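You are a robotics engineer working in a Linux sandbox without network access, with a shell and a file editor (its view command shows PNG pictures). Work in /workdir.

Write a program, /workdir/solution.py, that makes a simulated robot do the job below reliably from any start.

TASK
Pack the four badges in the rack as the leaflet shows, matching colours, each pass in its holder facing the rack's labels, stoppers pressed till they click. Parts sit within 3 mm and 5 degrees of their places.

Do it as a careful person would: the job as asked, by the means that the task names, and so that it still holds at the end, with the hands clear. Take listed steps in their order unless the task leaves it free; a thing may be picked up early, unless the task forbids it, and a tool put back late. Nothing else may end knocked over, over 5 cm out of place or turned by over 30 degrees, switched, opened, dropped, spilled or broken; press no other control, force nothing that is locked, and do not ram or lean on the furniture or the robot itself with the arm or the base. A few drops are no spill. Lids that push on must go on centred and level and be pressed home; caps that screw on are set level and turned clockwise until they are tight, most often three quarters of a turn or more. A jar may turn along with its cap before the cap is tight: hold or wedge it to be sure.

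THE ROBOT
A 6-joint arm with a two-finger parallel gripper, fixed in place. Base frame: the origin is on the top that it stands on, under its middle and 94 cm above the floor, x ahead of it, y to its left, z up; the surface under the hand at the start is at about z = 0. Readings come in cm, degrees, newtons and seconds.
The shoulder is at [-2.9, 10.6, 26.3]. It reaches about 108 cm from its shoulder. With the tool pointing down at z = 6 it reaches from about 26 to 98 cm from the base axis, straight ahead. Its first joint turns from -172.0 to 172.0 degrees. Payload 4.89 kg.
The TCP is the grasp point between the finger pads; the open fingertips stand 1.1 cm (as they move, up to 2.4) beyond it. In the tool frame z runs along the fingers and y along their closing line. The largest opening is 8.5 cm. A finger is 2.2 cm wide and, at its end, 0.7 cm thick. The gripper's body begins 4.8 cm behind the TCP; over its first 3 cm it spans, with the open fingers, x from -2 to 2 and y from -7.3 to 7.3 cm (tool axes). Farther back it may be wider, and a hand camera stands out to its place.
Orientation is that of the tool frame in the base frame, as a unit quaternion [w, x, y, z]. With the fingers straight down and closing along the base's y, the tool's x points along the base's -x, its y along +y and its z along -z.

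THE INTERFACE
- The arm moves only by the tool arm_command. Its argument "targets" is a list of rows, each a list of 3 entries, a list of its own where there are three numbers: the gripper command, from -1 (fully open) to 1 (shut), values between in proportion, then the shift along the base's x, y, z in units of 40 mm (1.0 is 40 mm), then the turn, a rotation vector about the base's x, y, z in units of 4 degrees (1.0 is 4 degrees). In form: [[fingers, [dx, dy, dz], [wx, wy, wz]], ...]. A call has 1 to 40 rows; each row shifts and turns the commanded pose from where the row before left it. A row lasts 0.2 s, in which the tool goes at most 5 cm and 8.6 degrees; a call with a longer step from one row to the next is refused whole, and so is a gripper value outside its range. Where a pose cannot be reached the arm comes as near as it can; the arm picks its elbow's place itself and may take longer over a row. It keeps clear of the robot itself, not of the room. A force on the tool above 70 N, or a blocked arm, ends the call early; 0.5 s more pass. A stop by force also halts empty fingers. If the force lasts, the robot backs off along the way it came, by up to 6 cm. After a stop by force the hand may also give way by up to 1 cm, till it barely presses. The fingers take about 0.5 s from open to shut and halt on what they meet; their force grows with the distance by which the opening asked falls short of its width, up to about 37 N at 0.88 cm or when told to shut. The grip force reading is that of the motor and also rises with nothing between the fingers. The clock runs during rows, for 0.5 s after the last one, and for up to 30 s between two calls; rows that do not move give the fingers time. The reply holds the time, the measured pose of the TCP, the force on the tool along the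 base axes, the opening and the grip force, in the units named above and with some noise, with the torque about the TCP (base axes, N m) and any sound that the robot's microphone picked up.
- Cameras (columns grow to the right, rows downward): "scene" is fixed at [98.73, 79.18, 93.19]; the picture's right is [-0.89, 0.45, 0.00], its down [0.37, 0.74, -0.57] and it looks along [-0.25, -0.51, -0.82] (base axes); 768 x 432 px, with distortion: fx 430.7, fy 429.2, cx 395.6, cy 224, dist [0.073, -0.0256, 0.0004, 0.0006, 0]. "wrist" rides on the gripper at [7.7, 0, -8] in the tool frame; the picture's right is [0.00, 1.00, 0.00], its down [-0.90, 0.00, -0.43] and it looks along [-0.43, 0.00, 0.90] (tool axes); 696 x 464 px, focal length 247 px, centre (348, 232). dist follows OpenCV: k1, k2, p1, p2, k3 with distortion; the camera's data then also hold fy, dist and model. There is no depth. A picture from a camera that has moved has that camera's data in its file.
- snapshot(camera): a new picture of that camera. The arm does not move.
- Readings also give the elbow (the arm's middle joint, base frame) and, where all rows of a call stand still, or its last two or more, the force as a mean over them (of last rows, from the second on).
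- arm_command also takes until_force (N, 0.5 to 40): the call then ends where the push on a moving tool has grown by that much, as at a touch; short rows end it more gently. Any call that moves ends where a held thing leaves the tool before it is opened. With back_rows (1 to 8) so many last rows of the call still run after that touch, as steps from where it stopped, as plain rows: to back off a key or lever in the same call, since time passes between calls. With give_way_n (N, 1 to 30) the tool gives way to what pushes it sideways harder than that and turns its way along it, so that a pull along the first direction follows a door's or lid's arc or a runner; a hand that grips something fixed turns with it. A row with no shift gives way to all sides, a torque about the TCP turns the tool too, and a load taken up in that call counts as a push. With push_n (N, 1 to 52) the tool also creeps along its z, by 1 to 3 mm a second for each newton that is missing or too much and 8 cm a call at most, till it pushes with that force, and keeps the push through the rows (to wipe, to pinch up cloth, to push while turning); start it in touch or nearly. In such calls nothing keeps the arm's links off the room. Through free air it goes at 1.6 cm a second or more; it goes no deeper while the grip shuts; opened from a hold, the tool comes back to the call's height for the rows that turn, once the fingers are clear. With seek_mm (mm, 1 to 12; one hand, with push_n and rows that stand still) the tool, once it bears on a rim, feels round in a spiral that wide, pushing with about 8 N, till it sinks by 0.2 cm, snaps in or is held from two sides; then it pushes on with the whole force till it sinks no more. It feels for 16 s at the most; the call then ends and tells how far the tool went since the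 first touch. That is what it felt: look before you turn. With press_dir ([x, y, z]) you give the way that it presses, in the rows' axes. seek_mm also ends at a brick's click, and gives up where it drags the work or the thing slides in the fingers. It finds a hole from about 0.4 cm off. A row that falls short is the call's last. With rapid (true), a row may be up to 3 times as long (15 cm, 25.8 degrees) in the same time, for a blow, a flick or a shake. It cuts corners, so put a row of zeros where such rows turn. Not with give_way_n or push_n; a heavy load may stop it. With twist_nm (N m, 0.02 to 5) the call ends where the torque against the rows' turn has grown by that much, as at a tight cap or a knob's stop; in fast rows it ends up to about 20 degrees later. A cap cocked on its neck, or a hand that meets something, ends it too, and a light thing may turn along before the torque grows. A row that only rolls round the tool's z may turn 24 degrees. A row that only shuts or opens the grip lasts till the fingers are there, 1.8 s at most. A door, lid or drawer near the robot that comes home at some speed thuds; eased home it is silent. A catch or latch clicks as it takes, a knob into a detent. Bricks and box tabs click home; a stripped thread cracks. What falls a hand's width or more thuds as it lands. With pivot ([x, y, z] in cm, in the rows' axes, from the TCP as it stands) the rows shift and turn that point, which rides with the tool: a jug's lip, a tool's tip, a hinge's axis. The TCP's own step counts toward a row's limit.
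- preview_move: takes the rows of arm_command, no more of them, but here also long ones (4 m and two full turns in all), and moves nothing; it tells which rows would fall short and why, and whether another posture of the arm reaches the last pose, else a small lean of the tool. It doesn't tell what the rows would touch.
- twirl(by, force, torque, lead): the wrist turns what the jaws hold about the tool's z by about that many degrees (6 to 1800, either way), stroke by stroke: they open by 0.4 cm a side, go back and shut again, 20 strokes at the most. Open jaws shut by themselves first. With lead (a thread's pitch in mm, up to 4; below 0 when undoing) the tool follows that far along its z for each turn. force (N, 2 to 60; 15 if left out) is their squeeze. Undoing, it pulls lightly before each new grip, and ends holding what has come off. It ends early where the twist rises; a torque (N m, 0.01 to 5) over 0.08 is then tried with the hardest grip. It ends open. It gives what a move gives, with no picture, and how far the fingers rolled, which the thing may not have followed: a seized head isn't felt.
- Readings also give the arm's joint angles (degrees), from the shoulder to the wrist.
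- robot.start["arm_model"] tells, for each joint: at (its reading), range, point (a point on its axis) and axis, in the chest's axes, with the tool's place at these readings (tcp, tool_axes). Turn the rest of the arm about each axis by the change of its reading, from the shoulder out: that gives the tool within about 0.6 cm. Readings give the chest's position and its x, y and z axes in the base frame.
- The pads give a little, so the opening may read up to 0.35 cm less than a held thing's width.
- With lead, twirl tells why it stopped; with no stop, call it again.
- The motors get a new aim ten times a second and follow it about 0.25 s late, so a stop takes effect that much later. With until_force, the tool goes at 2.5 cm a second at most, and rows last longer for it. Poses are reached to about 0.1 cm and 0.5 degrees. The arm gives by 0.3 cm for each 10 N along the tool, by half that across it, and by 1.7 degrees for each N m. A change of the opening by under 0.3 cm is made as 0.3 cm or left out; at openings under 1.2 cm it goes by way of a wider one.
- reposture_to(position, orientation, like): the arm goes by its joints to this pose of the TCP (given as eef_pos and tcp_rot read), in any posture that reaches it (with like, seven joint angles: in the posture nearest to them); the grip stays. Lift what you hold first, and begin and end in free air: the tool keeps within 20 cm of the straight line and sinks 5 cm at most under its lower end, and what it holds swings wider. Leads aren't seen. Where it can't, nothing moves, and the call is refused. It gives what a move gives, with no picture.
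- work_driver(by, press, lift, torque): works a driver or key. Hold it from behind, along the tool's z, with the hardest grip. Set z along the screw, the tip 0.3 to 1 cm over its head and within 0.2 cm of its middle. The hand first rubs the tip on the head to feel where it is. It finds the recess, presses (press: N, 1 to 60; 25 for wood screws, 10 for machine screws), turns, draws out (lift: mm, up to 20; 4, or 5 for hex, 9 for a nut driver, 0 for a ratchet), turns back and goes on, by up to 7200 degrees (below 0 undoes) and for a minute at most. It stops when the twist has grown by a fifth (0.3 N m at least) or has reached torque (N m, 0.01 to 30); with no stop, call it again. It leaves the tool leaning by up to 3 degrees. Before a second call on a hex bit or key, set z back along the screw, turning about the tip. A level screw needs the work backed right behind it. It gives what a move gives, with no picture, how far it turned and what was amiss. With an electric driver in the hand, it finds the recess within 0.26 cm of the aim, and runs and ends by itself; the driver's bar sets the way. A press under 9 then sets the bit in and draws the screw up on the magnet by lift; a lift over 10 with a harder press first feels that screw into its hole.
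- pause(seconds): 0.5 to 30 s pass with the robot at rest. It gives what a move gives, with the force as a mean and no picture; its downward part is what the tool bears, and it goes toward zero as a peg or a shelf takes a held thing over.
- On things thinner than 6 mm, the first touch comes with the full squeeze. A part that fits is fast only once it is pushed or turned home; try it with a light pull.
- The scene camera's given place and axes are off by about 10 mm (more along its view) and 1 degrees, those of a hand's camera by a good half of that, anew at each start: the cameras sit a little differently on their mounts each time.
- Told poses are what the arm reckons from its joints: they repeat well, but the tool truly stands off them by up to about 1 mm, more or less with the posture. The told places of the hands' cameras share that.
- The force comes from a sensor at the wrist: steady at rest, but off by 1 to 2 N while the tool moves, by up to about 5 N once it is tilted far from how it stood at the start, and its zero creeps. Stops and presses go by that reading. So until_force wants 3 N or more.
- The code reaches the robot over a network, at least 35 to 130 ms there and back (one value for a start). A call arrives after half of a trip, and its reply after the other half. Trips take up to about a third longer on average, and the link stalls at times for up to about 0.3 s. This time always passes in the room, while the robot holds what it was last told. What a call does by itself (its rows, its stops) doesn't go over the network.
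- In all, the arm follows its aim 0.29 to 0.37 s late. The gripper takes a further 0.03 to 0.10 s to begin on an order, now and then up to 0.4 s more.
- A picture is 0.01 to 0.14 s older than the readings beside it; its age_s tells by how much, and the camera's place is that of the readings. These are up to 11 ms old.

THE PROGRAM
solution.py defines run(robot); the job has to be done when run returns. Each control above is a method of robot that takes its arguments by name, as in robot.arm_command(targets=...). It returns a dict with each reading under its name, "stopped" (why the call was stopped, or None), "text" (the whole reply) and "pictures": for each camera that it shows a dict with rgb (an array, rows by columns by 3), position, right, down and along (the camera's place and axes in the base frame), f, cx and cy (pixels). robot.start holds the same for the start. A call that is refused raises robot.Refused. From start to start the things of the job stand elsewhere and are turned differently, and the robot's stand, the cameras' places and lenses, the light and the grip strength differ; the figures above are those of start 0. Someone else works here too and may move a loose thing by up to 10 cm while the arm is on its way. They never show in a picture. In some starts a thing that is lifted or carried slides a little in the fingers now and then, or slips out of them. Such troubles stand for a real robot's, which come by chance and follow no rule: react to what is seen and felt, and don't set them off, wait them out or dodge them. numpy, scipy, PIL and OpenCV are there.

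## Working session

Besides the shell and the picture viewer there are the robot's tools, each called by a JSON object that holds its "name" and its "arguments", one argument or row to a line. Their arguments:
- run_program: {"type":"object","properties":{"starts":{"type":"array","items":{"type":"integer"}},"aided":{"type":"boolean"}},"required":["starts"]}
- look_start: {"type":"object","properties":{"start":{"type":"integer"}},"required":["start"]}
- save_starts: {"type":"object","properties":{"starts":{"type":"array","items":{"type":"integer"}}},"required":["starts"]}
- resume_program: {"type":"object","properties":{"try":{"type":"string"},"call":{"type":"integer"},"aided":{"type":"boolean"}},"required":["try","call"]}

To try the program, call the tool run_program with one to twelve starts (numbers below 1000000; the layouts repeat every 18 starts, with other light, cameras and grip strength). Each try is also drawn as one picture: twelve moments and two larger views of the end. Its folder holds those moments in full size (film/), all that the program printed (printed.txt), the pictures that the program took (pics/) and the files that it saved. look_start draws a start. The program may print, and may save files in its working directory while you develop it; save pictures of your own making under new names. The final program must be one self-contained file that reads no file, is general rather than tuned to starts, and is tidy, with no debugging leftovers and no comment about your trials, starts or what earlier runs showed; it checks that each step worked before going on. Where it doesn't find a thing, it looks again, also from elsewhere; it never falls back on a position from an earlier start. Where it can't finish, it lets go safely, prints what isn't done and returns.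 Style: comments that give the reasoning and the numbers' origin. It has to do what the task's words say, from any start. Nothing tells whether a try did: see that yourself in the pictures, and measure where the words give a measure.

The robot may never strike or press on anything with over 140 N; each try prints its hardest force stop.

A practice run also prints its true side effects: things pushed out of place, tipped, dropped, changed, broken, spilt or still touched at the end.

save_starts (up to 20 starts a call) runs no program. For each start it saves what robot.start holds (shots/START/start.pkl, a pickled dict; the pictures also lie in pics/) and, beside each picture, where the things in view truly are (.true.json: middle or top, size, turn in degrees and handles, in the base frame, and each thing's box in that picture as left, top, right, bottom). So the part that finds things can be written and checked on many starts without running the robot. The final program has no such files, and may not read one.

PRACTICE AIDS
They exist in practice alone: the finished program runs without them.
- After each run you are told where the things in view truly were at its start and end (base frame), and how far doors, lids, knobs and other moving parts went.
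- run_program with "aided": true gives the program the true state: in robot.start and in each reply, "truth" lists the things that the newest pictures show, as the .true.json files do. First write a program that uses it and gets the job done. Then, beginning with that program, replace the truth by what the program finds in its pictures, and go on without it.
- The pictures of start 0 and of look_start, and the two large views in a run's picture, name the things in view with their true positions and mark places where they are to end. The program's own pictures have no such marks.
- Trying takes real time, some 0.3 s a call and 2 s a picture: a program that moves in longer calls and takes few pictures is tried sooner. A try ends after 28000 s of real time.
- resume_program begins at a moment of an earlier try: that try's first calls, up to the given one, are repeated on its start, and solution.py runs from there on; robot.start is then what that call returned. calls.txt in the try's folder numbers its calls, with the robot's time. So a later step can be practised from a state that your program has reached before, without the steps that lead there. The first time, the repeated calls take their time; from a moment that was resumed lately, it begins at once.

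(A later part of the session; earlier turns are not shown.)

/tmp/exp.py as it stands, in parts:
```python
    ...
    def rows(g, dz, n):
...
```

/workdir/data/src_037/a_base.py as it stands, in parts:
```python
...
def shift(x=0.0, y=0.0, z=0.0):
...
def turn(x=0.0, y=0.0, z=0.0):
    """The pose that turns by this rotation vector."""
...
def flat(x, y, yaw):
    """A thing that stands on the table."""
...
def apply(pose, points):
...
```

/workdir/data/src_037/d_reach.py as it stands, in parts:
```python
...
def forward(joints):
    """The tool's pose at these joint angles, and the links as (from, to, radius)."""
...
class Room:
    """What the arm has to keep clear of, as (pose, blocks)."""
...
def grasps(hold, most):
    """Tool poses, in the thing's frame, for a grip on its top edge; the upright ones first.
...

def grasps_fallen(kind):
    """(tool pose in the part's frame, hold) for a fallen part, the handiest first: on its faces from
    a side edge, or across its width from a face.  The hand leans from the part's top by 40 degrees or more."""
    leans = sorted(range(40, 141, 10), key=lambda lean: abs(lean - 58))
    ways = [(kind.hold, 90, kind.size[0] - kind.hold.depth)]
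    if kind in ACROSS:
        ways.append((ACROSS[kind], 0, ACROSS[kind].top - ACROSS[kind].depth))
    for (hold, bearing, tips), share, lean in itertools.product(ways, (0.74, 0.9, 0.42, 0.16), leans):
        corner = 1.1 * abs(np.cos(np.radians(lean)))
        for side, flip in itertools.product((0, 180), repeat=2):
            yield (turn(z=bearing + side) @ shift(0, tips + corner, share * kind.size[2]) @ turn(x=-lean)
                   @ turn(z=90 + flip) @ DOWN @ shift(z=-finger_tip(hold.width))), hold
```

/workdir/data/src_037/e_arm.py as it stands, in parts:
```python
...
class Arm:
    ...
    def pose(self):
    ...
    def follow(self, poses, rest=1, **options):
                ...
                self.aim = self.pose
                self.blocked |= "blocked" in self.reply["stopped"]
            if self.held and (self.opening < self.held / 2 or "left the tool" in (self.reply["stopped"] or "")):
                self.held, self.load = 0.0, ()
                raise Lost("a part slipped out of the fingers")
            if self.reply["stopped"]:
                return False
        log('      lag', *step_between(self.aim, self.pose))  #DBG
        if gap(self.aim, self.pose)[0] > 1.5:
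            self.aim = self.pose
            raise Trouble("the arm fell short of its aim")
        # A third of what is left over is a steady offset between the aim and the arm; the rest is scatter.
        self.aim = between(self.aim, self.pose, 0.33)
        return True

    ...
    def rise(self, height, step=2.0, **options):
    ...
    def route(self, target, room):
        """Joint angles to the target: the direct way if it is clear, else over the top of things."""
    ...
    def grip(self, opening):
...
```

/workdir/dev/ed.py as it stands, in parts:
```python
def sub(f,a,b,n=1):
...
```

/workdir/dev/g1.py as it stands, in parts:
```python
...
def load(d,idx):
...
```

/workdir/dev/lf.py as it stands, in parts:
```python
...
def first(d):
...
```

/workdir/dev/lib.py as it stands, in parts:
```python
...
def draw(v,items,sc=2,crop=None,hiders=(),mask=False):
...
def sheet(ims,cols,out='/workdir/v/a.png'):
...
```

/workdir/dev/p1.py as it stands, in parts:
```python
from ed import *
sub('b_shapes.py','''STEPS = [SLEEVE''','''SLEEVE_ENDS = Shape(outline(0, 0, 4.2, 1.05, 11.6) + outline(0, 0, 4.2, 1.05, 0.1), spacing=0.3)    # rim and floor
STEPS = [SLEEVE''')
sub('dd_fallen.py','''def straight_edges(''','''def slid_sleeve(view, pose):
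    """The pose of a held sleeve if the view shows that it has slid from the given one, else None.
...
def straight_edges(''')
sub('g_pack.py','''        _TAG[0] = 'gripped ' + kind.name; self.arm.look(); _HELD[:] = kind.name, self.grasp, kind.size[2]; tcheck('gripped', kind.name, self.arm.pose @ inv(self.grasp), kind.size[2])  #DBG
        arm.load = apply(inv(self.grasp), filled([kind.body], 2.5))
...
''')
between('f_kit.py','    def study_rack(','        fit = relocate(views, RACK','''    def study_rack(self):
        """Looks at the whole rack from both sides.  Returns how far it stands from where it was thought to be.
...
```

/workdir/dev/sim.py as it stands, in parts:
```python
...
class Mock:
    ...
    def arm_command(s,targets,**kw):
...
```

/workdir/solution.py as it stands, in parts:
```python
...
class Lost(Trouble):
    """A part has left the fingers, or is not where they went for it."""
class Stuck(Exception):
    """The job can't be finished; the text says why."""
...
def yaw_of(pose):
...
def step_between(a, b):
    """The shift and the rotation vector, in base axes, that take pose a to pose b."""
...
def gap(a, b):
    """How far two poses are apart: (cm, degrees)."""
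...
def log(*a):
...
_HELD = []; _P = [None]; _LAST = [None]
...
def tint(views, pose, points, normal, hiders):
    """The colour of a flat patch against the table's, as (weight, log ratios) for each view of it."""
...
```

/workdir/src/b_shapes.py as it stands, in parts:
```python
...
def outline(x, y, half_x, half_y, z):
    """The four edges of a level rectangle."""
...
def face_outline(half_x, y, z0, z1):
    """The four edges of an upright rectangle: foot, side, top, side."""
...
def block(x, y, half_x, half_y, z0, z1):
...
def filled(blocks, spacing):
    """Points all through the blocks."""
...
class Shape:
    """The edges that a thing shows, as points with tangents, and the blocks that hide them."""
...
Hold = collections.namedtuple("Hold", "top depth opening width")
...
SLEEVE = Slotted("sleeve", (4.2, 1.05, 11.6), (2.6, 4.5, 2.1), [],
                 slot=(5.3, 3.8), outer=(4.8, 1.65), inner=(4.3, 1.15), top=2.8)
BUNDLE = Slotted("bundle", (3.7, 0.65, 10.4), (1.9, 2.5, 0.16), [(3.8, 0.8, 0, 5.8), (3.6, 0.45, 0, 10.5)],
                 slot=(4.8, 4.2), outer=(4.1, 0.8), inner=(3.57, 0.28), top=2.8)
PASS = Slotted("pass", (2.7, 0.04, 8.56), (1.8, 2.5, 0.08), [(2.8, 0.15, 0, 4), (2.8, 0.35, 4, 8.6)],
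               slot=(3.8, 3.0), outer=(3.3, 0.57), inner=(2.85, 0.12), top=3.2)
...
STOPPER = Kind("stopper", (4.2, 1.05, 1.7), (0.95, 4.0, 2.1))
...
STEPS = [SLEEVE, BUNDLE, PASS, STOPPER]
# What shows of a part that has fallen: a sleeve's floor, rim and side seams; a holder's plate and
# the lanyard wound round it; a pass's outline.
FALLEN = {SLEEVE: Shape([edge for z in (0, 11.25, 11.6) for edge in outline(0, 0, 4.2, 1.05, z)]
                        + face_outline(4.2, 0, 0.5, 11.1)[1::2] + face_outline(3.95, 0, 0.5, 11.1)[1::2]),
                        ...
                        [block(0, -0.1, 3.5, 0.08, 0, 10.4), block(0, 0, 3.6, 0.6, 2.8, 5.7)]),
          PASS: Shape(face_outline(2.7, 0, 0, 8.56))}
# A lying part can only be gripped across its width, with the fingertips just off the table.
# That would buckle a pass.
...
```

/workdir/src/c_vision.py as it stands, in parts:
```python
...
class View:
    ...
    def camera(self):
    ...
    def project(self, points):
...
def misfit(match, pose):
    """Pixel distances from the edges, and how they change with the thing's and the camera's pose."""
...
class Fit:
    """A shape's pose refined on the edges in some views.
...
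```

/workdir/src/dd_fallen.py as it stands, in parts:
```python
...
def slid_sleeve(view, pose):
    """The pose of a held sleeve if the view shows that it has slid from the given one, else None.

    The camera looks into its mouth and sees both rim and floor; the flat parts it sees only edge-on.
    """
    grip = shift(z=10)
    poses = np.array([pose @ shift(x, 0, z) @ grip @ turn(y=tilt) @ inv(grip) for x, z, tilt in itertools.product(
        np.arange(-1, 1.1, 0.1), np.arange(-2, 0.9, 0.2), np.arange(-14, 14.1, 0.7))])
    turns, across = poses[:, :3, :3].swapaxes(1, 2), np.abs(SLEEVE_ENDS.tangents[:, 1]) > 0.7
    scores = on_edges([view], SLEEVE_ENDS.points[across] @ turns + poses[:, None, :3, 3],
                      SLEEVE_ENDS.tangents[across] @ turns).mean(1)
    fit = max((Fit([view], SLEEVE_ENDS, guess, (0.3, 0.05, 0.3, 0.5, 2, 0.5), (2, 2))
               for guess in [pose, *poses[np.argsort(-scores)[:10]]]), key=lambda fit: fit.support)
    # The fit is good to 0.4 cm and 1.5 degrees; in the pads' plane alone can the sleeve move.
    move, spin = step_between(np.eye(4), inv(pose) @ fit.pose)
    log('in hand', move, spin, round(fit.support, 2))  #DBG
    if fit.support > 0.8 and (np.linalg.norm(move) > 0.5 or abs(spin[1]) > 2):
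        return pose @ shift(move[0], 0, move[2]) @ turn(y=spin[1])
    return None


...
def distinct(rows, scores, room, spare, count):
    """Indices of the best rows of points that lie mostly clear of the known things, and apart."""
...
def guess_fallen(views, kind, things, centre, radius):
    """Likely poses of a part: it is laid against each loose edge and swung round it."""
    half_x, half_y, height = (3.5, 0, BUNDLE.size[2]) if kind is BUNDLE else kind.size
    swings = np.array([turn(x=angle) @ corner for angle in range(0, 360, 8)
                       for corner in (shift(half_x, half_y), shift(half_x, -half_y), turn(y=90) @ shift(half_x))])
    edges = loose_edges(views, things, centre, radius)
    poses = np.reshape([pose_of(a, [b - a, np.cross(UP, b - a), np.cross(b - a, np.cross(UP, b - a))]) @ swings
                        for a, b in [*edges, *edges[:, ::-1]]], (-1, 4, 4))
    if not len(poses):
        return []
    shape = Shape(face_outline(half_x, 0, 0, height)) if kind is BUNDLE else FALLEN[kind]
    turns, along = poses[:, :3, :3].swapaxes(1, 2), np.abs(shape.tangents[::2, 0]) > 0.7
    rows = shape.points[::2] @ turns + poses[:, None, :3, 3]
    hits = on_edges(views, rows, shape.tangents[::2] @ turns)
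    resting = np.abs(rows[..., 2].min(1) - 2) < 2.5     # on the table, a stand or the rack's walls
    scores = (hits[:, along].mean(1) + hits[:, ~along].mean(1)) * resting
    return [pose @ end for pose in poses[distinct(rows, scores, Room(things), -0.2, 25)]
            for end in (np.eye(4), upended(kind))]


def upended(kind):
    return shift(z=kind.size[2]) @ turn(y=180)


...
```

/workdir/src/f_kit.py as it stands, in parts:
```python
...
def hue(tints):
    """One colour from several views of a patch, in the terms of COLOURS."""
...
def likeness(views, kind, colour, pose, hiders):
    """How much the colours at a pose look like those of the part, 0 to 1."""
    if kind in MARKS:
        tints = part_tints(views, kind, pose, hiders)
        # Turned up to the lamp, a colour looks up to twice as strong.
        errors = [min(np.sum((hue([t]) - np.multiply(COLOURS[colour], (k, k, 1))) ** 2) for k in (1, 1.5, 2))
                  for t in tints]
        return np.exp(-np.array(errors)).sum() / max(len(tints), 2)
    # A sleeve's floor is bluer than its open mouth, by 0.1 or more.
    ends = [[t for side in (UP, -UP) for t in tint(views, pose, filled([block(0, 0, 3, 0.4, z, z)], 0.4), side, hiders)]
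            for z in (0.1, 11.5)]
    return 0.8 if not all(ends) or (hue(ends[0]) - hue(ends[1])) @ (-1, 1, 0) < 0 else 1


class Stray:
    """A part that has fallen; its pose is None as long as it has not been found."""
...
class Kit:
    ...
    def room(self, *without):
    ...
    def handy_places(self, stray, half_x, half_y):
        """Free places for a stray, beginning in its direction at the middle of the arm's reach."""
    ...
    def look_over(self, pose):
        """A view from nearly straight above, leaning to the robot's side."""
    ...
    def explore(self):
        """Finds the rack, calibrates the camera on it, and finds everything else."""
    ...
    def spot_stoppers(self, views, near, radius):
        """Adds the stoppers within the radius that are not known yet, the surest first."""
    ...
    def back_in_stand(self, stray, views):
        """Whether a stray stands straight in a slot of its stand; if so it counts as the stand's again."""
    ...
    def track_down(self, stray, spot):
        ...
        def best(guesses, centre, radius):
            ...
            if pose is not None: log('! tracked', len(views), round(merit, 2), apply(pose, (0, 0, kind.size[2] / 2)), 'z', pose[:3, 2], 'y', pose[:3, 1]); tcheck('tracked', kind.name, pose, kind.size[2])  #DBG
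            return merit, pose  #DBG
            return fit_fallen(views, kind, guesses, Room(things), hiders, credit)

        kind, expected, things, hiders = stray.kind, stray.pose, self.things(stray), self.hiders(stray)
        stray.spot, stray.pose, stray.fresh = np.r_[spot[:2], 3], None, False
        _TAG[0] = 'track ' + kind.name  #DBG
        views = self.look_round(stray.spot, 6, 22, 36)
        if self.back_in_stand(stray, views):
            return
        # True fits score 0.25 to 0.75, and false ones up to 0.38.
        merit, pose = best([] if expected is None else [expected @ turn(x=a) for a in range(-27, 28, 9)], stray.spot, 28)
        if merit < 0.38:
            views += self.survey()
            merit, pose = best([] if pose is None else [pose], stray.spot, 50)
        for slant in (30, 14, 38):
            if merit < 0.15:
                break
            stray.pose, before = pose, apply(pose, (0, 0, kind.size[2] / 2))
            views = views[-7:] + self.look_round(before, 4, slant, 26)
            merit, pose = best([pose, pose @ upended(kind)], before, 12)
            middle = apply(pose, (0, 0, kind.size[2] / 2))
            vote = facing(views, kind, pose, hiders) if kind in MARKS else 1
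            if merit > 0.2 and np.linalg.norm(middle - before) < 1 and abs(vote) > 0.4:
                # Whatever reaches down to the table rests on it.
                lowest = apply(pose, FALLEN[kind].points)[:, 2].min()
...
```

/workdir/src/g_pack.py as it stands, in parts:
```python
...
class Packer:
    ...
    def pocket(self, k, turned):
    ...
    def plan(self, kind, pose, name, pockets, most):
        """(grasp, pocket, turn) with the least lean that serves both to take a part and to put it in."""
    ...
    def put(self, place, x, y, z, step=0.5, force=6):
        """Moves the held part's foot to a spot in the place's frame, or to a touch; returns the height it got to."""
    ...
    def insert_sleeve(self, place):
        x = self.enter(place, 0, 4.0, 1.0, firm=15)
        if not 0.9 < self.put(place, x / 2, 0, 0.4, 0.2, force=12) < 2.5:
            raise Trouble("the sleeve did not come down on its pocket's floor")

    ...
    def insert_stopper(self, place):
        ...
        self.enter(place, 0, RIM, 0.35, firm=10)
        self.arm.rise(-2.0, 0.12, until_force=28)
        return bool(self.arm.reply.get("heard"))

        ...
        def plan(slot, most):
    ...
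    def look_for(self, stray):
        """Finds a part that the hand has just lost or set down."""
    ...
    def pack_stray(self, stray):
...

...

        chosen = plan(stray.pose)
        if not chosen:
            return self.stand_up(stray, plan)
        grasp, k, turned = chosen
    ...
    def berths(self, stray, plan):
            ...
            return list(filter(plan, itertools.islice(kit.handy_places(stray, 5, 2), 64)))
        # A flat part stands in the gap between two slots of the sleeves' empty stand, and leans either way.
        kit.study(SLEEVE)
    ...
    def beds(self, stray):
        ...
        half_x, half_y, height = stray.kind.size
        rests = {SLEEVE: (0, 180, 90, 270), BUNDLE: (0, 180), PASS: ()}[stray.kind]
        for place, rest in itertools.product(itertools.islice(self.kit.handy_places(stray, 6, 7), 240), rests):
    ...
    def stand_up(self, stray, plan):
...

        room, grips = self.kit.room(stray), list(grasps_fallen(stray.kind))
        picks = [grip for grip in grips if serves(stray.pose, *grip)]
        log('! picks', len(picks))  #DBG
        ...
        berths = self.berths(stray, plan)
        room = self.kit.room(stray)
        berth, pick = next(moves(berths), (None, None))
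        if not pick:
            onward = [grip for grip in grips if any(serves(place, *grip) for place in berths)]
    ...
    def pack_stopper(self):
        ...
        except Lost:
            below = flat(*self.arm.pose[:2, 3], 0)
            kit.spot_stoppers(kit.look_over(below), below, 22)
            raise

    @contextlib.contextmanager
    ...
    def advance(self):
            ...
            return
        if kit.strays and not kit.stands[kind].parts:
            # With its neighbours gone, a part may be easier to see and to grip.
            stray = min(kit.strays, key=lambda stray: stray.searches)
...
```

```bash
cd /workdir && cat dev/lib.py dev/g1.py dev/x6.py dev/x5.py; for s in 90 94 100; do grep -E '^! (fell|over|hovered)' runs/039_start$s/log.txt | cut -c1-170 | grep -v 'tilt 0' | head -0; done; grep -E '^! (fell|over|hovered)' runs/039_start94/log.txt | cut -c1-200 | tail -12
```

```text
import sys,pickle,json,glob,time
sys.path.insert(0,'/workdir'); sys.path.insert(0,'/workdir/dev')
import build
exec(compile(build.build(),'sol','exec'))
from show import bright,mont,img
np.set_printoptions(precision=2,suppress=True,linewidth=200)
def start(s): return pickle.load(open(f'/workdir/shots/{s}/start.pkl','rb'))
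def truth(s): return json.load(open(f'/workdir/shots/{s}/pics/000_scene.true.json'))['things']
def ldv(f,m,w=None):
    o=pickle.load(open(f,'rb')); return View(o['pictures']['wrist'],o.get('width',8.5) if w is None else w,m)
def draw(v,items,sc=2,crop=None,hiders=(),mask=False):
    im=cv2.resize(bright(v.rgb[:,:,::-1]),None,fx=sc,fy=sc,interpolation=cv2.INTER_CUBIC)
    for shape,pose in items:
        P=apply(pose,shape.points); P=P[v.shows(P,[(pose,shape.blocks),*hiders])]
        for q in (v.project(P)+0.5)*sc-0.5: cv2.circle(im,(int(round(q[0]*16)),int(round(q[1]*16))),14,(255,0,255),-1,cv2.LINE_AA,4)
    if mask:
        c,_=cv2.findContours(cv2.resize(v.free,None,fx=sc,fy=sc,interpolation=0),cv2.RETR_LIST,cv2.CHAIN_APPROX_SIMPLE); cv2.drawContours(im,c,-1,(0,255,0),1)
    if crop: im=im[int(crop[1]*sc):int(crop[3]*sc),int(crop[0]*sc):int(crop[2]*sc)]
    return im
def sheet(ims,cols,out='/workdir/v/a.png'):
    ims=list(ims)
    while len(ims)%cols: ims.append(ims[0]*0)
    cv2.imwrite(out,np.vstack([np.hstack(ims[i:i+cols]) for i in range(0,len(ims),cols)]))
def xyy(T): return np.array([T[0,3],T[1,3],yaw_of(T)])
def mount4():
    m=Mount(start(4)); _a=np.radians(25.45)
    m.true=m.told@turn(-0.259,0.655,0.139); m.true[:3,3]+=[-0.517,-0.179,-0.78]; m.margin=4; return m
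def lv(f,m):
    o=pickle.load(open(f,'rb')); p=dict(o['picture']); p['rgb']=cv2.imdecode(p['rgb'],1)
    v=View(p,o['width'],m); v.truth=o['truth']; v.tag=o['tag']; v.saved=o['mount']; v.state=o.get('state'); return v
def views(d,m): return [lv(f,m) for f in sorted(glob.glob(f'/workdir/{d}/v[0-9]*.pkl'))]
def dm(m): 
    e=inv(m.told)@m.true; return np.r_[e[:3,3],Rotation.from_matrix(e[:3,:3]).as_rotvec(degrees=True)]
def tparts(T,kind):
    out=[]
    for t in T:
        k=[k for k in ('stopper','sleeve','bundle','pass') if k in t['name']][0]
        if k==kind: out.append(shift(t['centre'][0],t['centre'][1],t['foot_top_z'][0])@turn(z=t['yaw']+180))
    return out
def tstand(s,kind):
    T=tparts(truth(s),kind); c=T[0].copy(); c[:3,3]=np.mean([t[:3,3] for t in T],0); c[2,3]=0; return c
def err(a,b):
    e=xyy(inv(b)@a); e[2]=(e[2]+90)%180-90; return e

class NoArm: pass
def kit_of(v):
    s=v.state; k=Kit(NoArm()); k.arm.mount=v.mount; k.rack,k.leaflet,k.stoppers,k.packed,k.labels=s['rack'],s['leaflet'],s['stoppers'],s['packed'],s['labels']
    for K in STEPS[:3]:
        if K.name in s['stands']: k.stands[K]=Stand(K,s['stands'][K.name][0]); k.stands[K].parts=s['stands'][K.name][1]
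    return k
def run_views(d):
    s=int(d.split('start')[1]); f=sorted(glob.glob(f'/workdir/runs/{d}/v[0-9]*.pkl')); m=Mount(start(s%18)); V=[lv(x,m) for x in f]
    m.true=V[-1].saved; m.margin=5; return V
_kit_of=kit_of
def kit_of(v,strays=False):
    k=_kit_of(v)
    if strays:
        for n,c,p in v.state.get('strays',[]): s=Stray({K.name:K for K in STEPS}[n],c); s.pose=p; k.strays.append(s)
    return k
from fl import *
def episodes(run):
    """(dir, views, truth of the stray, state) for each track_down"""
    out=[]
    for d in sorted(glob.glob(f'/workdir/runs/{run}*')):
        d=d.split('/')[-1]; cur=None
        for l in open(f'/workdir/runs/{d}/log.txt'):
            if l.startswith('look'):
                w=l.split()
                if w[2]=='track':
                    if cur is None or cur['new']: cur=dict(d=d,kind=w[3],v=[],fits=[],new=False); out.append(cur)
                    cur['v'].append(int(w[1]))
                else: cur=None
            elif l.startswith('! tracked') and cur:
                w=l.split(); n=int(w[2]); vec=[np.array(ast.literal_eval(x)) for x in re.findall(r'\[.*?\]',l)]
                if cur['fits'] and n<=cur['fits'][-1][0]:
                    old=cur; cur=dict(d=d,kind=old['kind'],v=old['v'][-n:],fits=[],new=False); old['v']=old['v'][:-n]; out.append(cur)
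                cur['fits'].append((n,float(w[3]),*vec))
    return out
def load(d,idx):
    s=int(d.split('start')[1]); m=Mount(start(s%18)); V=[lv(f'/workdir/runs/{d}/v{i:03d}.pkl',m) for i in idx]; m.true=V[-1].saved; m.margin=5; return V
def fitpose(e,k=-1):
    n,mer,c,z,y=e['fits'][k]; K={K.name:K for K in STEPS}[e['kind']]; return pose_of(c,[np.cross(y,z),y,z])@shift(z=-K.size[2]/2)
if __name__=='__main__':
    E=episodes('035')
    for i,e in enumerate(E): print(i,e['d'],e['v'][:1],len(e['v']),[(f[0],f[1]) for f in e['fits']])
_rng=np.random.default_rng(int(time.time()))
def let_fall(arm,poses,j):
    """test only: opens the fingers part way along these poses"""
    rows=[]; arm.fingers=0.2
    for i,pose in enumerate(poses[:j]):
        move,spin=(p.round(2) for p in step_between(arm.aim,pose)); arm.aim=shift(*arm.aim[:3,3]+move)@turn(*spin)@shift(*-arm.aim[:3,3])@arm.aim
        rows.append([1.0 if i<j-2 else 0.2,(move/4).tolist(),(spin/4).tolist()])
    arm.reply=arm.robot.arm_command(targets=rows+[[0.2,[0,0,0],[0,0,0]]]*3); arm.held,arm.load=0.0,(); _HELD[:]=[]
    log('! let fall at',j,len(poses),arm.pose[:3,3]); raise Lost('a part slipped out of the fingers')
def arm_drop(P,where):
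    def travel(target,room):
        if not P.arm.held: return Arm.travel(P.arm,target,room)
        del P.arm.travel; W=[forward(q)[0] for q in P.arm.route(target,room)]; let_fall(P.arm,W,int(_rng.integers(2,max(3,len(W)-1))))
    def lift(kind):
        del P.lift; a=P.arm.aim; off=np.r_[_rng.normal(0,0.25,2),0]; let_fall(P.arm,[shift(*off*k/4)@raised(a,1.3*k) for k in range(1,5)],4)
    if where=='carry': P.arm.travel=travel
    else: P.lift=lift
def run(robot):
    P=Packer(robot); _P[0]=P; kit=P.kit; arm=P.arm; kit.explore(); kit.packed=[0]*4
    def fresh(views):
        for v in views:
            for t in v.truth:
                if 'stopper' in t['name'] and all(np.linalg.norm(p[:2,3]-t['centre'][:2])>2.1 for p in kit.stoppers): return t
    def grasp_for(pose):
        room=kit.room()
        for g in grasps(STOPPER.hold,10):
            if room.admits([above(pose@g,z) for z in (0,2,4)],4.0): return g
    pose=None
    for i in range(9):
        g=None if pose is None else grasp_for(pose)
        if g is None:
            if pose is not None: kit.stoppers.append(pose)
            for n in _rng.permutation(len(kit.stoppers)):
                pose=kit.stoppers.pop(n); g=grasp_for(pose)
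                if g is not None: break
                kit.stoppers.insert(n,pose)
            else: return
        try:
            P.hover(pose,g,STOPPER.hold); log('! hovered',_N[0]-1)
            P.take(pose,g,STOPPER.hold,0.6); log('! width',arm.opening); P.lift(STOPPER)
            goal=min((P.pocket(int(_rng.integers(4)),a)@shift(z=24.8)@g for a in (0,180)),key=lambda t:gap(t,arm.pose)[1]+1e3*(inverse(t) is None))
            arm_drop(P,'carry'); arm.travel(goal,kit.room())
        except Trouble as e: log('! e',e)
        except TypeError: arm.grip(4)
        at=arm.pose[:3,3]; arm.rise(max(20-at[2],0)); _TAG[0]='after'; t=fresh(kit.look_over(flat(*at[:2],0))) or fresh(kit.survey())
        log('! fell',at,t and (t['centre'],t['yaw'],t['tilt'],t['foot_top_z']))
        pose=t and flat(*t['centre'][:2],t['yaw'])
        if t: _TAG[0]='over'; kit.look_over(pose); log('! over',_N[0]-1)
_rng=np.random.default_rng(int(time.time()))
def let_fall(arm,poses,j):
    """test only: opens the fingers part way along these poses"""
    rows=[]; arm.fingers=0.2
    for i,pose in enumerate(poses[:j]):
        move,spin=(p.round(2) for p in step_between(arm.aim,pose)); arm.aim=shift(*arm.aim[:3,3]+move)@turn(*spin)@shift(*-arm.aim[:3,3])@arm.aim
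        rows.append([1.0 if i<j-2 else 0.2,(move/4).tolist(),(spin/4).tolist()])
    arm.reply=arm.robot.arm_command(targets=rows+[[0.2,[0,0,0],[0,0,0]]]*3); arm.held,arm.load=0.0,(); _HELD[:]=[]
    log('! let fall at',j,len(poses),arm.pose[:3,3]); raise Lost('a part slipped out of the fingers')
def arm_drop(P,where):
    def travel(target,room):
        if not P.arm.held: return Arm.travel(P.arm,target,room)
        del P.arm.travel; W=[forward(q)[0] for q in P.arm.route(target,room)]; let_fall(P.arm,W,int(_rng.integers(2,max(3,len(W)-1))))
    def lift(kind):
        del P.lift; a=P.arm.aim; off=np.r_[_rng.normal(0,0.25,2),0]; let_fall(P.arm,[shift(*off*k/4)@raised(a,1.3*k) for k in range(1,5)],4)
    if where=='carry': P.arm.travel=travel
    else: P.lift=lift
def run(robot):
    P=Packer(robot); _P[0]=P; kit=P.kit; adv=P.advance
    plan={int(k)+4*n:str(_rng.choice(WHERE)) for n in STAGES for k in _rng.permutation(4)[:COUNT]}; log('! plan',plan)
    def advance():
        n=sum(kit.packed)
        if n>=4*max(STAGES) and not plan and not kit.strays and n>P.last: raise Stuck('test over')
        if n in plan and not any(s.fresh for s in kit.strays): arm_drop(P,plan.pop(n)); P.last=n
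        adv()
    P.advance=advance
    try: P.pack()
    except (Trouble,Stuck) as e: log('TROUBLE',e); print(e)
    P.report()
! hovered 34
! fell [50.74, -27.32, 18.78] ([48.8, -30.3, 1.0], 23.0, 62, [-0.3, 2.4])
! over 37
! hovered 38
! fell [63.78, -28.58, 26.64] ([65.2, -29.3, 0.9], -62.0, 0, [0.0, 1.7])
! over 41
! hovered 42
! fell [54.31, -30.75, 19.48] ([59.4, -31.2, 0.9], -43.0, 0, [0.0, 1.7])
! over 45
! hovered 46
! fell [53.55, -23.58, 23.58] ([54.8, -27.6, 1.1], -38.0, 90, [0.0, 2.1])
! over 49
```

```bash
cd /workdir && for s in 90 94 100; do echo "# $s"; grep -E '^! (fell|over|hovered)' runs/039_start$s/log.txt | cut -c1-170 | tr '\n' ' ' | sed 's/! fell/\n/g' | grep -v ', 0, \[0.0, 1.7\]'; echo; done
cd dev && cat > s1.py <<'E'
from g1 import *
def crop(v,c,items=(),sc=5,r=(60,45)):
    u=v.project(np.array([c]))[0]; x,y=int(np.clip(u[0],r[0],696-r[0])),int(np.clip(u[1],r[1],464-r[1]))
    return draw(v,items,sc,(x-r[0],y-r[1],x+r[0],y+r[1]))
if __name__=='__main__':
    V=load('038_start79',[137,138,139])+load('039_start94',[37,38,49])
    ims=[]
    for v in V:
        t=[t for t in v.truth if 'stopper' in t['name'] and t['tilt']>4]; print(v.tag,[(x['centre'],x['yaw'],x['tilt']) for x in t])
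        c=t[0]['centre'] if t else [65.2,-29.3,0.9]
        ims.append(crop(v,c,sc=3,r=(90,65)))
    sheet(ims,3)
E
python s1.py
```

```text
# 90
! hovered 13 
 [81.44, 37.54, 22.0] ([79.6, 31.8, 4.9], 69.0, 0, [4.0, 5.7]) ! over 36 

# 94
! hovered 14 
 [44.63, -23.78, 25.99] ([43.4, -18.3, 4.9], 129.0, 180, [4.0, 5.7]) ! over 29 ! hovered 30 
 [50.74, -27.32, 18.78] ([48.8, -30.3, 1.0], 23.0, 62, [-0.3, 2.4]) ! over 37 ! hovered 38 
 [53.55, -23.58, 23.58] ([54.8, -27.6, 1.1], -38.0, 90, [0.0, 2.1]) ! over 49 

# 100
! hovered 14 
 [80.76, 29.64, 23.41] ([72.9, 28.9, 0.9], -89.0, 180, [0.0, 1.7]) ! over 37 ! hovered 38 
 [79.09, 19.1, 22.39] ([73.1, 23.7, 0.9], -88.0, 180, [0.0, 1.7]) ! over 41 ! hovered 42 
 [79.48, 9.4, 23.01] ([75.9, 12.3, 1.5], -94.0, 144, [0.0, 3.0]) ! over 45 ! hovered 46 

hover [([76.7, 29.4, 0.9], 133.0, 180)]
gripped stopper [([76.9, 29.6, 0.9], 133.0, 179)]
over pocket [([70.6, 49.8, 25.6], 135.0, 180)]
over [([43.4, -18.3, 4.9], 129.0, 180), ([48.8, -30.3, 1.0], 23.0, 62)]
hover [([43.4, -18.3, 4.9], 129.0, 180), ([48.8, -30.3, 1.0], 23.0, 62)]
over [([43.4, -18.3, 4.9], 129.0, 180), ([54.8, -27.6, 1.1], -38.0, 90), ([48.8, -30.3, 1.0], 23.0, 62)]
```

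View /workdir/v/a.png

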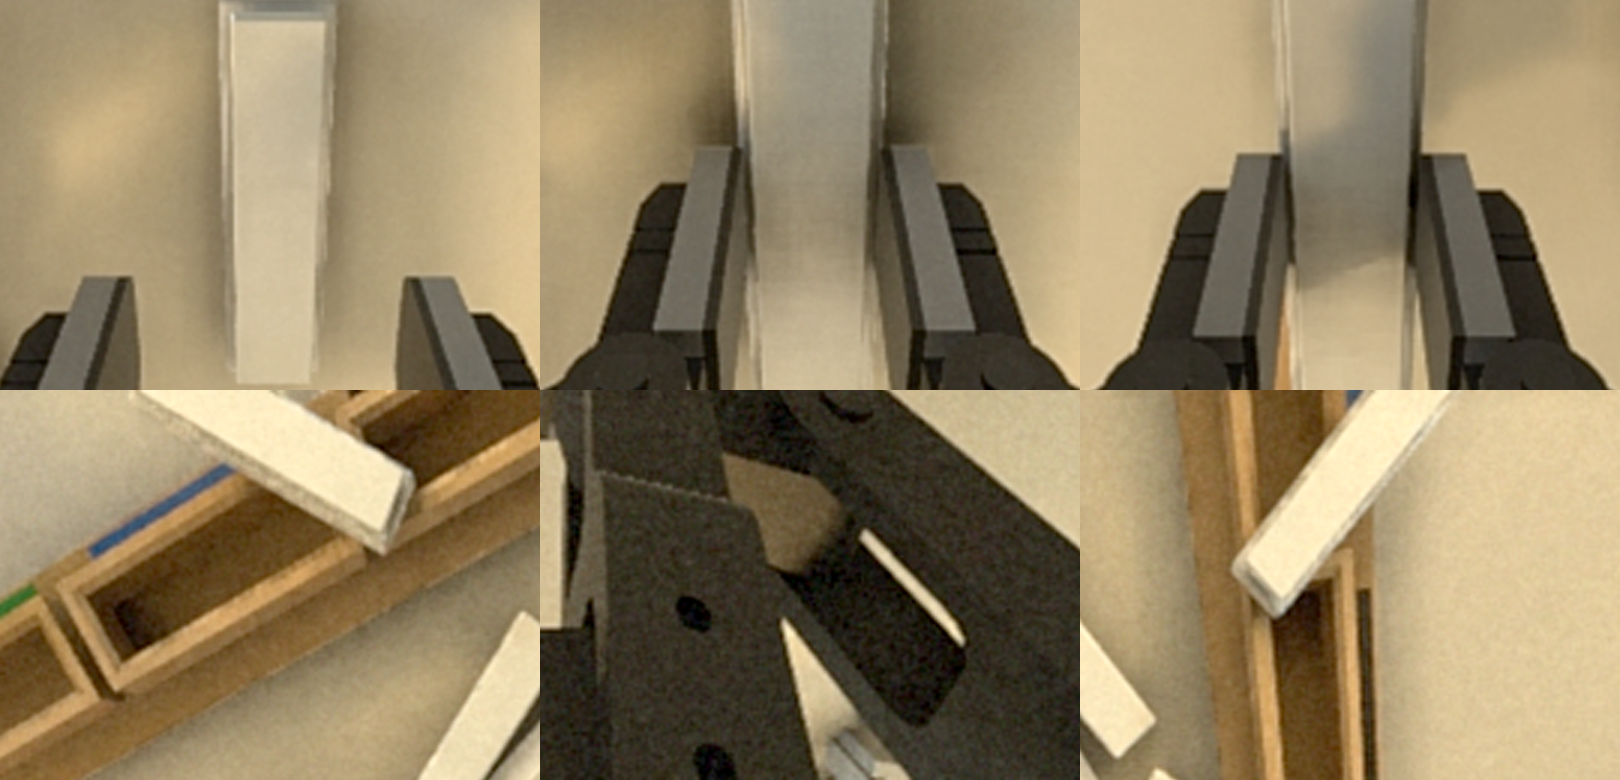

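```bash
cd /workdir && mkdir -p data/src_040 && cp src/*.py data/src_040/ && cd dev && cat > s2.py <<'E'
from s1 import *
V=load('038_start79',[137])+load('039_start94',[29,37,49])+load('039_start100',[37,41])
for a,b,z in [(3.9,0.75,0),(3.95,0.8,0),(4.0,0.85,0),(4.0,0.78,0),(3.95,0.72,0),(3.9,0.7,0),(3.85,0.75,0)]:
  S=Shape(outline(0,0,4.2,1.05,1.7)+outline(0,0,4.2,1.05,0.6)+outline(0,0,a,b,z),[block(0,0,4.2,1.05,0.6,1.7),block(0,0,a,b,0,0.6)],0.3)
  out=[]
  for v in V:
    t=[t for t in v.truth if 'stopper' in t['name'] and t['tilt']>170][0]
    P=flat(*t['centre'][:2],t['yaw'])@shift(z=t['foot_top_z'][1])@turn(x=180)
    f=Fit([v],S,P,(0.3,0.3,0.01,0.1,0.1,2),(2,2,2)); m=f.matches[0]; e=misfit(m,f.pose)[0]
    plug=m.points[:,2]<0.1; sg=np.sign(((v.project(apply(f.pose,m.points))-v.project(apply(f.pose,[(0,0,0)])))*m.normal).sum(1)); al=abs(m.tangents[:,0])>.7
    px=np.linalg.norm(v.camera[:3,3]-f.pose[:3,3])/v.f
    out.append('%.2f(%.2f %.2f)'%(f.support,a-np.median((e*sg)[plug&~al])*px,b-np.median((e*sg)[plug&al])*px))
  print(a,b,*out)
E
python s2.py 2>/dev/null
```

```text
3.9 0.75 0.51(3.97 0.80) 0.79(3.98 0.75) 0.61(3.92 0.81) 0.68(4.02 0.81) 0.54(3.99 0.85) 0.50(4.04 0.85)
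3.95 0.8 0.78(3.93 0.80) 0.79(3.98 0.89) 0.61(3.94 0.81) 0.74(4.00 0.80) 0.67(3.98 0.84) 0.58(4.02 0.83)
4.0 0.85 0.30(4.04 0.80) 0.75(4.01 0.89) 0.77(3.98 0.84) 0.91(4.00 0.80) 0.62(3.98 0.84) 0.71(4.00 0.84)
4.0 0.78 0.30(4.04 0.80) 0.80(4.01 0.79) 0.61(3.99 0.80) 0.94(4.00 0.81) 0.62(3.98 0.84) 0.71(4.00 0.84)
3.95 0.72 0.51(3.93 0.80) 0.80(3.99 0.73) 0.57(3.94 0.82) 0.78(4.00 0.82) 0.64(3.97 0.83) 0.55(4.02 0.85)
3.9 0.7 0.49(3.97 0.80) 0.78(3.99 0.73) 0.40(3.92 0.84) 0.72(4.02 0.82) 0.50(3.99 0.83) 0.50(4.03 0.85)
3.85 0.75 0.21(3.85 0.80) 0.79(3.99 0.75) 0.62(3.91 0.81) 0.58(4.01 0.81) 0.50(3.90 0.85) 0.50(3.90 0.84)
```

```bash
cd /workdir/dev && cat ed.py && cat > e1.py <<'E'
from ed import *
# --- press bug and in-hand correction
sub('e_arm.py','''        if gap(self.aim, self.pose)[0] > 1.5:
''','''        # Leaning, the arm gives by up to 0.07 cm for each newton that it pushes with.
        if gap(self.aim, self.pose)[0] > 1.5 + 0.07 * np.linalg.norm(self.reply["wrist_force"]):
''')
sub('g_pack.py','self.arm.rise(-2.0, 0.12, until_force=28)','self.arm.rise(-3.0, 0.12, until_force=28)')
sub('g_pack.py','if not 0.9 < self.put(place, x / 2, 0, 0.4, 0.2, force=12) < 2.5:','if not 0.5 < self.put(place, x / 2, 0, 0, 0.2, force=12) < 2.5:')
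sub('dd_fallen.py','''    # The fit is good to 0.4 cm and 1.5 degrees; in the pads' plane alone can the sleeve move.
''','''    # The fit is good to 0.25 cm sideways, 0.5 cm in height and 1.5 degrees.  A sleeve that has
    # only sunk by less than 1 cm goes in as it is, and it can't move out of the pads' plane.
''')
sub('dd_fallen.py','(np.linalg.norm(move) > 0.5 or abs(spin[1]) > 2)','(abs(move[0]) > 0.4 or abs(move[2]) > 1 or abs(spin[1]) > 2)')

# --- stoppers as strays
sub('b_shapes.py','''# What shows of a part that has fallen: a sleeve's floor, rim and side seams; a holder's plate and
# the lanyard wound round it; a pass's outline.
''','''# What shows of a part that has fallen: a sleeve's floor, rim and side seams; a holder's plate and
# the lanyard wound round it; a pass's outline; a stopper's head and the narrower plug under it.
''')
sub('b_shapes.py','''          PASS: Shape(face_outline(2.7, 0, 0, 8.56))}
''','''          PASS: Shape(face_outline(2.7, 0, 0, 8.56)),
          STOPPER: Shape(outline(0, 0, 4.2, 1.05, 1.7) + outline(0, 0, 4.2, 1.05, 0.6) + outline(0, 0, 3.97, 0.81, 0),
                         [block(0, 0, 4.2, 1.05, 0.6, 1.7), block(0, 0, 3.97, 0.81, 0, 0.6)], 0.3)}
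''')
sub('dd_fallen.py','''    half_x, half_y, height = (3.5, 0, BUNDLE.size[2]) if kind is BUNDLE else kind.size
    swings = np.array([turn(x=angle) @ corner for angle in range(0, 360, 8)
''','''    half_x, half_y, height = (3.5, 0, BUNDLE.size[2]) if kind is BUNDLE else kind.size
    end = upended(kind) if kind is STOPPER else np.eye(4)       # a stopper is as wide as that only at its top
    swings = np.array([turn(x=angle) @ corner @ end for angle in range(0, 360, 8)
''')
sub('dd_fallen.py','''    return [pose @ end for pose in poses[distinct(rows, scores, Room(things), -0.2, 25)]
            for end in (np.eye(4), upended(kind))]


def upended(kind):
    return shift(z=kind.size[2]) @ turn(y=180)
''','''    return [pose @ way for pose in poses[distinct(rows, scores, Room(things), -0.2, 25)]
            for way in (np.eye(4), upended(kind))]


def upended(kind):
    return shift(z=kind.size[2]) @ turn(y=180)


def lookalikes(kind, pose):
    """The pose, and the others in which the part would fill about the same space."""
    if kind is STOPPER:
        return [pose @ rolled(angle) for angle in range(0, 360, 30)]
    return [pose, pose @ upended(kind)]
''')
sub('d_reach.py','''def grasps_fallen(kind):
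''','''def rolled(angle):
    """A stopper turned about its long middle line."""
    return shift(z=0.85) @ turn(x=angle) @ shift(z=-0.85)


def grasps_stopper():
    """(tool pose in the stopper's frame, hold) from each of its four long sides, the handiest first."""
    holds = {0: STOPPER.hold, 180: Hold(1.7, 1.4, 4.0, 2.1), 90: Hold(1.9, 1.3, 3.2, 1.7), -90: Hold(1.9, 1.3, 3.2, 1.7)}
    grips = [(rolled(roll) @ shift(x) @ grasp, hold)
             for roll, hold in holds.items() for x in (0, -2, 2) for grasp in grasps(hold, 70)]
    return sorted(grips, key=lambda grip: abs(grip[0][0, 2]))


def grasps_fallen(kind):
''')
sub('f_kit.py','''    # A sleeve's floor is bluer than its open mouth, by 0.1 or more.
''','''    if kind is STOPPER:                 # white, whichever side is up
        tints = tint(views, pose, filled([block(0, 0, 3.5, 0.2, 1, 1)], 0.4), pose[2, :3], hiders)
        return 1 if tints and np.abs(hue(tints)[:2]).max() < 0.2 else 0.3
    # A sleeve's floor is bluer than its open mouth, by 0.1 or more.
''')
sub('f_kit.py','''        if self.back_in_stand(stray, views):
''','''        if kind in self.stands and self.back_in_stand(stray, views):
''')
sub('f_kit.py','best([pose, pose @ upended(kind)], before, 12)','best(lookalikes(kind, pose), before, 12)')
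sub('g_pack.py','''        chosen = plan(stray.pose)
        if not chosen:
''','''        if kind is STOPPER and stray.pose[2, 2] > 0.98 and stray.pose[2, 3] < 0.3:     # it lies as the others do
            kit.strays.remove(stray)
            kit.stoppers.append(flat(*stray.pose[:2, 3], yaw_of(stray.pose)))
            return True
        chosen = plan(stray.pose)
        if not chosen:
''')
sub('g_pack.py','''        # A flat part stands in the gap''','''        if stray.kind is STOPPER:
            # The hand can't turn it right over, so it may stand it on one end, leaning so far
            # to the side of its plug (over 15 degrees) that it settles on that.
            places = list(itertools.islice(kit.handy_places(stray, 6, 3), 48))
            return [place @ shift(-3.97) @ turn(y=-tilt) @ shift(3.97) @ turn(z=side)
                    for tilt in (0, 30, 50, 65) for place in places for side in (0, 180)]
        # A flat part stands in the gap''')
sub('g_pack.py','rests = {SLEEVE: (0, 180, 90, 270), BUNDLE: (0, 180), PASS: ()}[stray.kind]','rests = {SLEEVE: (0, 180, 90, 270), BUNDLE: (0, 180)}.get(stray.kind, ())')
sub('g_pack.py','''        room, grips = self.kit.room(stray), list(grasps_fallen(stray.kind))
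''','''        room = self.kit.room(stray)
        grips = grasps_stopper() if stray.kind is STOPPER else list(grasps_fallen(stray.kind))
''')
sub('g_pack.py','''            below = flat(*self.arm.pose[:2, 3], 0)
            kit.spot_stoppers(kit.look_over(below), below, 22)
            raise
''','''            self.look_for(Stray(STOPPER, None))
            raise
''')
sub('g_pack.py','''        if kit.strays and not kit.stands[kind].parts:
''','''        if kit.strays and not (kit.stoppers if kind is STOPPER else kit.stands[kind].parts):
''')
E
python e1.py; cat > x7.py <<'E'
_rng=np.random.default_rng(int(time.time()))
def run(robot):
    """test only: stoppers are dropped again and again, and recovered by the program's own means"""
    P=Packer(robot); _P[0]=P; kit=P.kit; arm=P.arm; kit.explore(); kit.packed=[3]*4; n=[0]
    def install(kind,k,turned):
        n[0]+=1
        if n[0]>DROPS: raise Stuck('test over')
        goal=P.pocket(k,turned)@shift(z=24.8)@P.grasp
        W=[forward(q)[0] for q in arm.route(goal,kit.room())]; j=int(_rng.integers(2,max(3,len(W)-3))); rows=[]; w=_rng.normal(0,4,3)
        for i,pose in enumerate(W[:j]):
            move,spin=(p.round(2) for p in step_between(arm.aim,pose))
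            if i==j-1 or i==j-2: spin=w*min(1,8/np.linalg.norm(w))
            spin=(spin*min(1,8.3/(np.linalg.norm(spin)+1e-6))).round(2)
            arm.aim=shift(*arm.aim[:3,3]+move)@turn(*spin)@shift(*-arm.aim[:3,3])@arm.aim
            rows.append([1.0 if i<j-2 else 0.2,(move/4).tolist(),(spin/4).tolist()])
        arm.fingers=0.2; arm.reply=arm.robot.arm_command(targets=rows+[[0.2,[0,0,0],[0,0,0]]]*3); arm.held,arm.load=0.0,(); _HELD[:]=[]
        log('! let fall at',j,len(W),arm.pose[:3,3]); raise Lost('a part slipped out of the fingers')
    P.install=install
    for _ in range(6*DROPS):
        try: P.advance()
        except Trouble as e:
            log('! setback',e)
            if arm.held: break
        except Stuck as e: log('TROUBLE',e); print(e); break
E
cd .. && (echo "DROPS=8"; cat dev/x7.py) > dev/x7a.py; python build.py dbg dev/x7a.py && python -c "import ast;ast.parse(open('solution.py').read())"
```

```text
def sub(f,a,b,n=1):
    f='/workdir/src/'+f; t=open(f).read(); assert t.count(a)>=1,(f,a); assert n==0 or t.count(a)==1,('many',f,a); open(f,'w').write(t.replace(a,b))
def between(f,a,b,new):
    f='/workdir/src/'+f; t=open(f).read(); i=t.index(a); j=t.index(b,i); open(f,'w').write(t[:i]+new+t[j:])
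```

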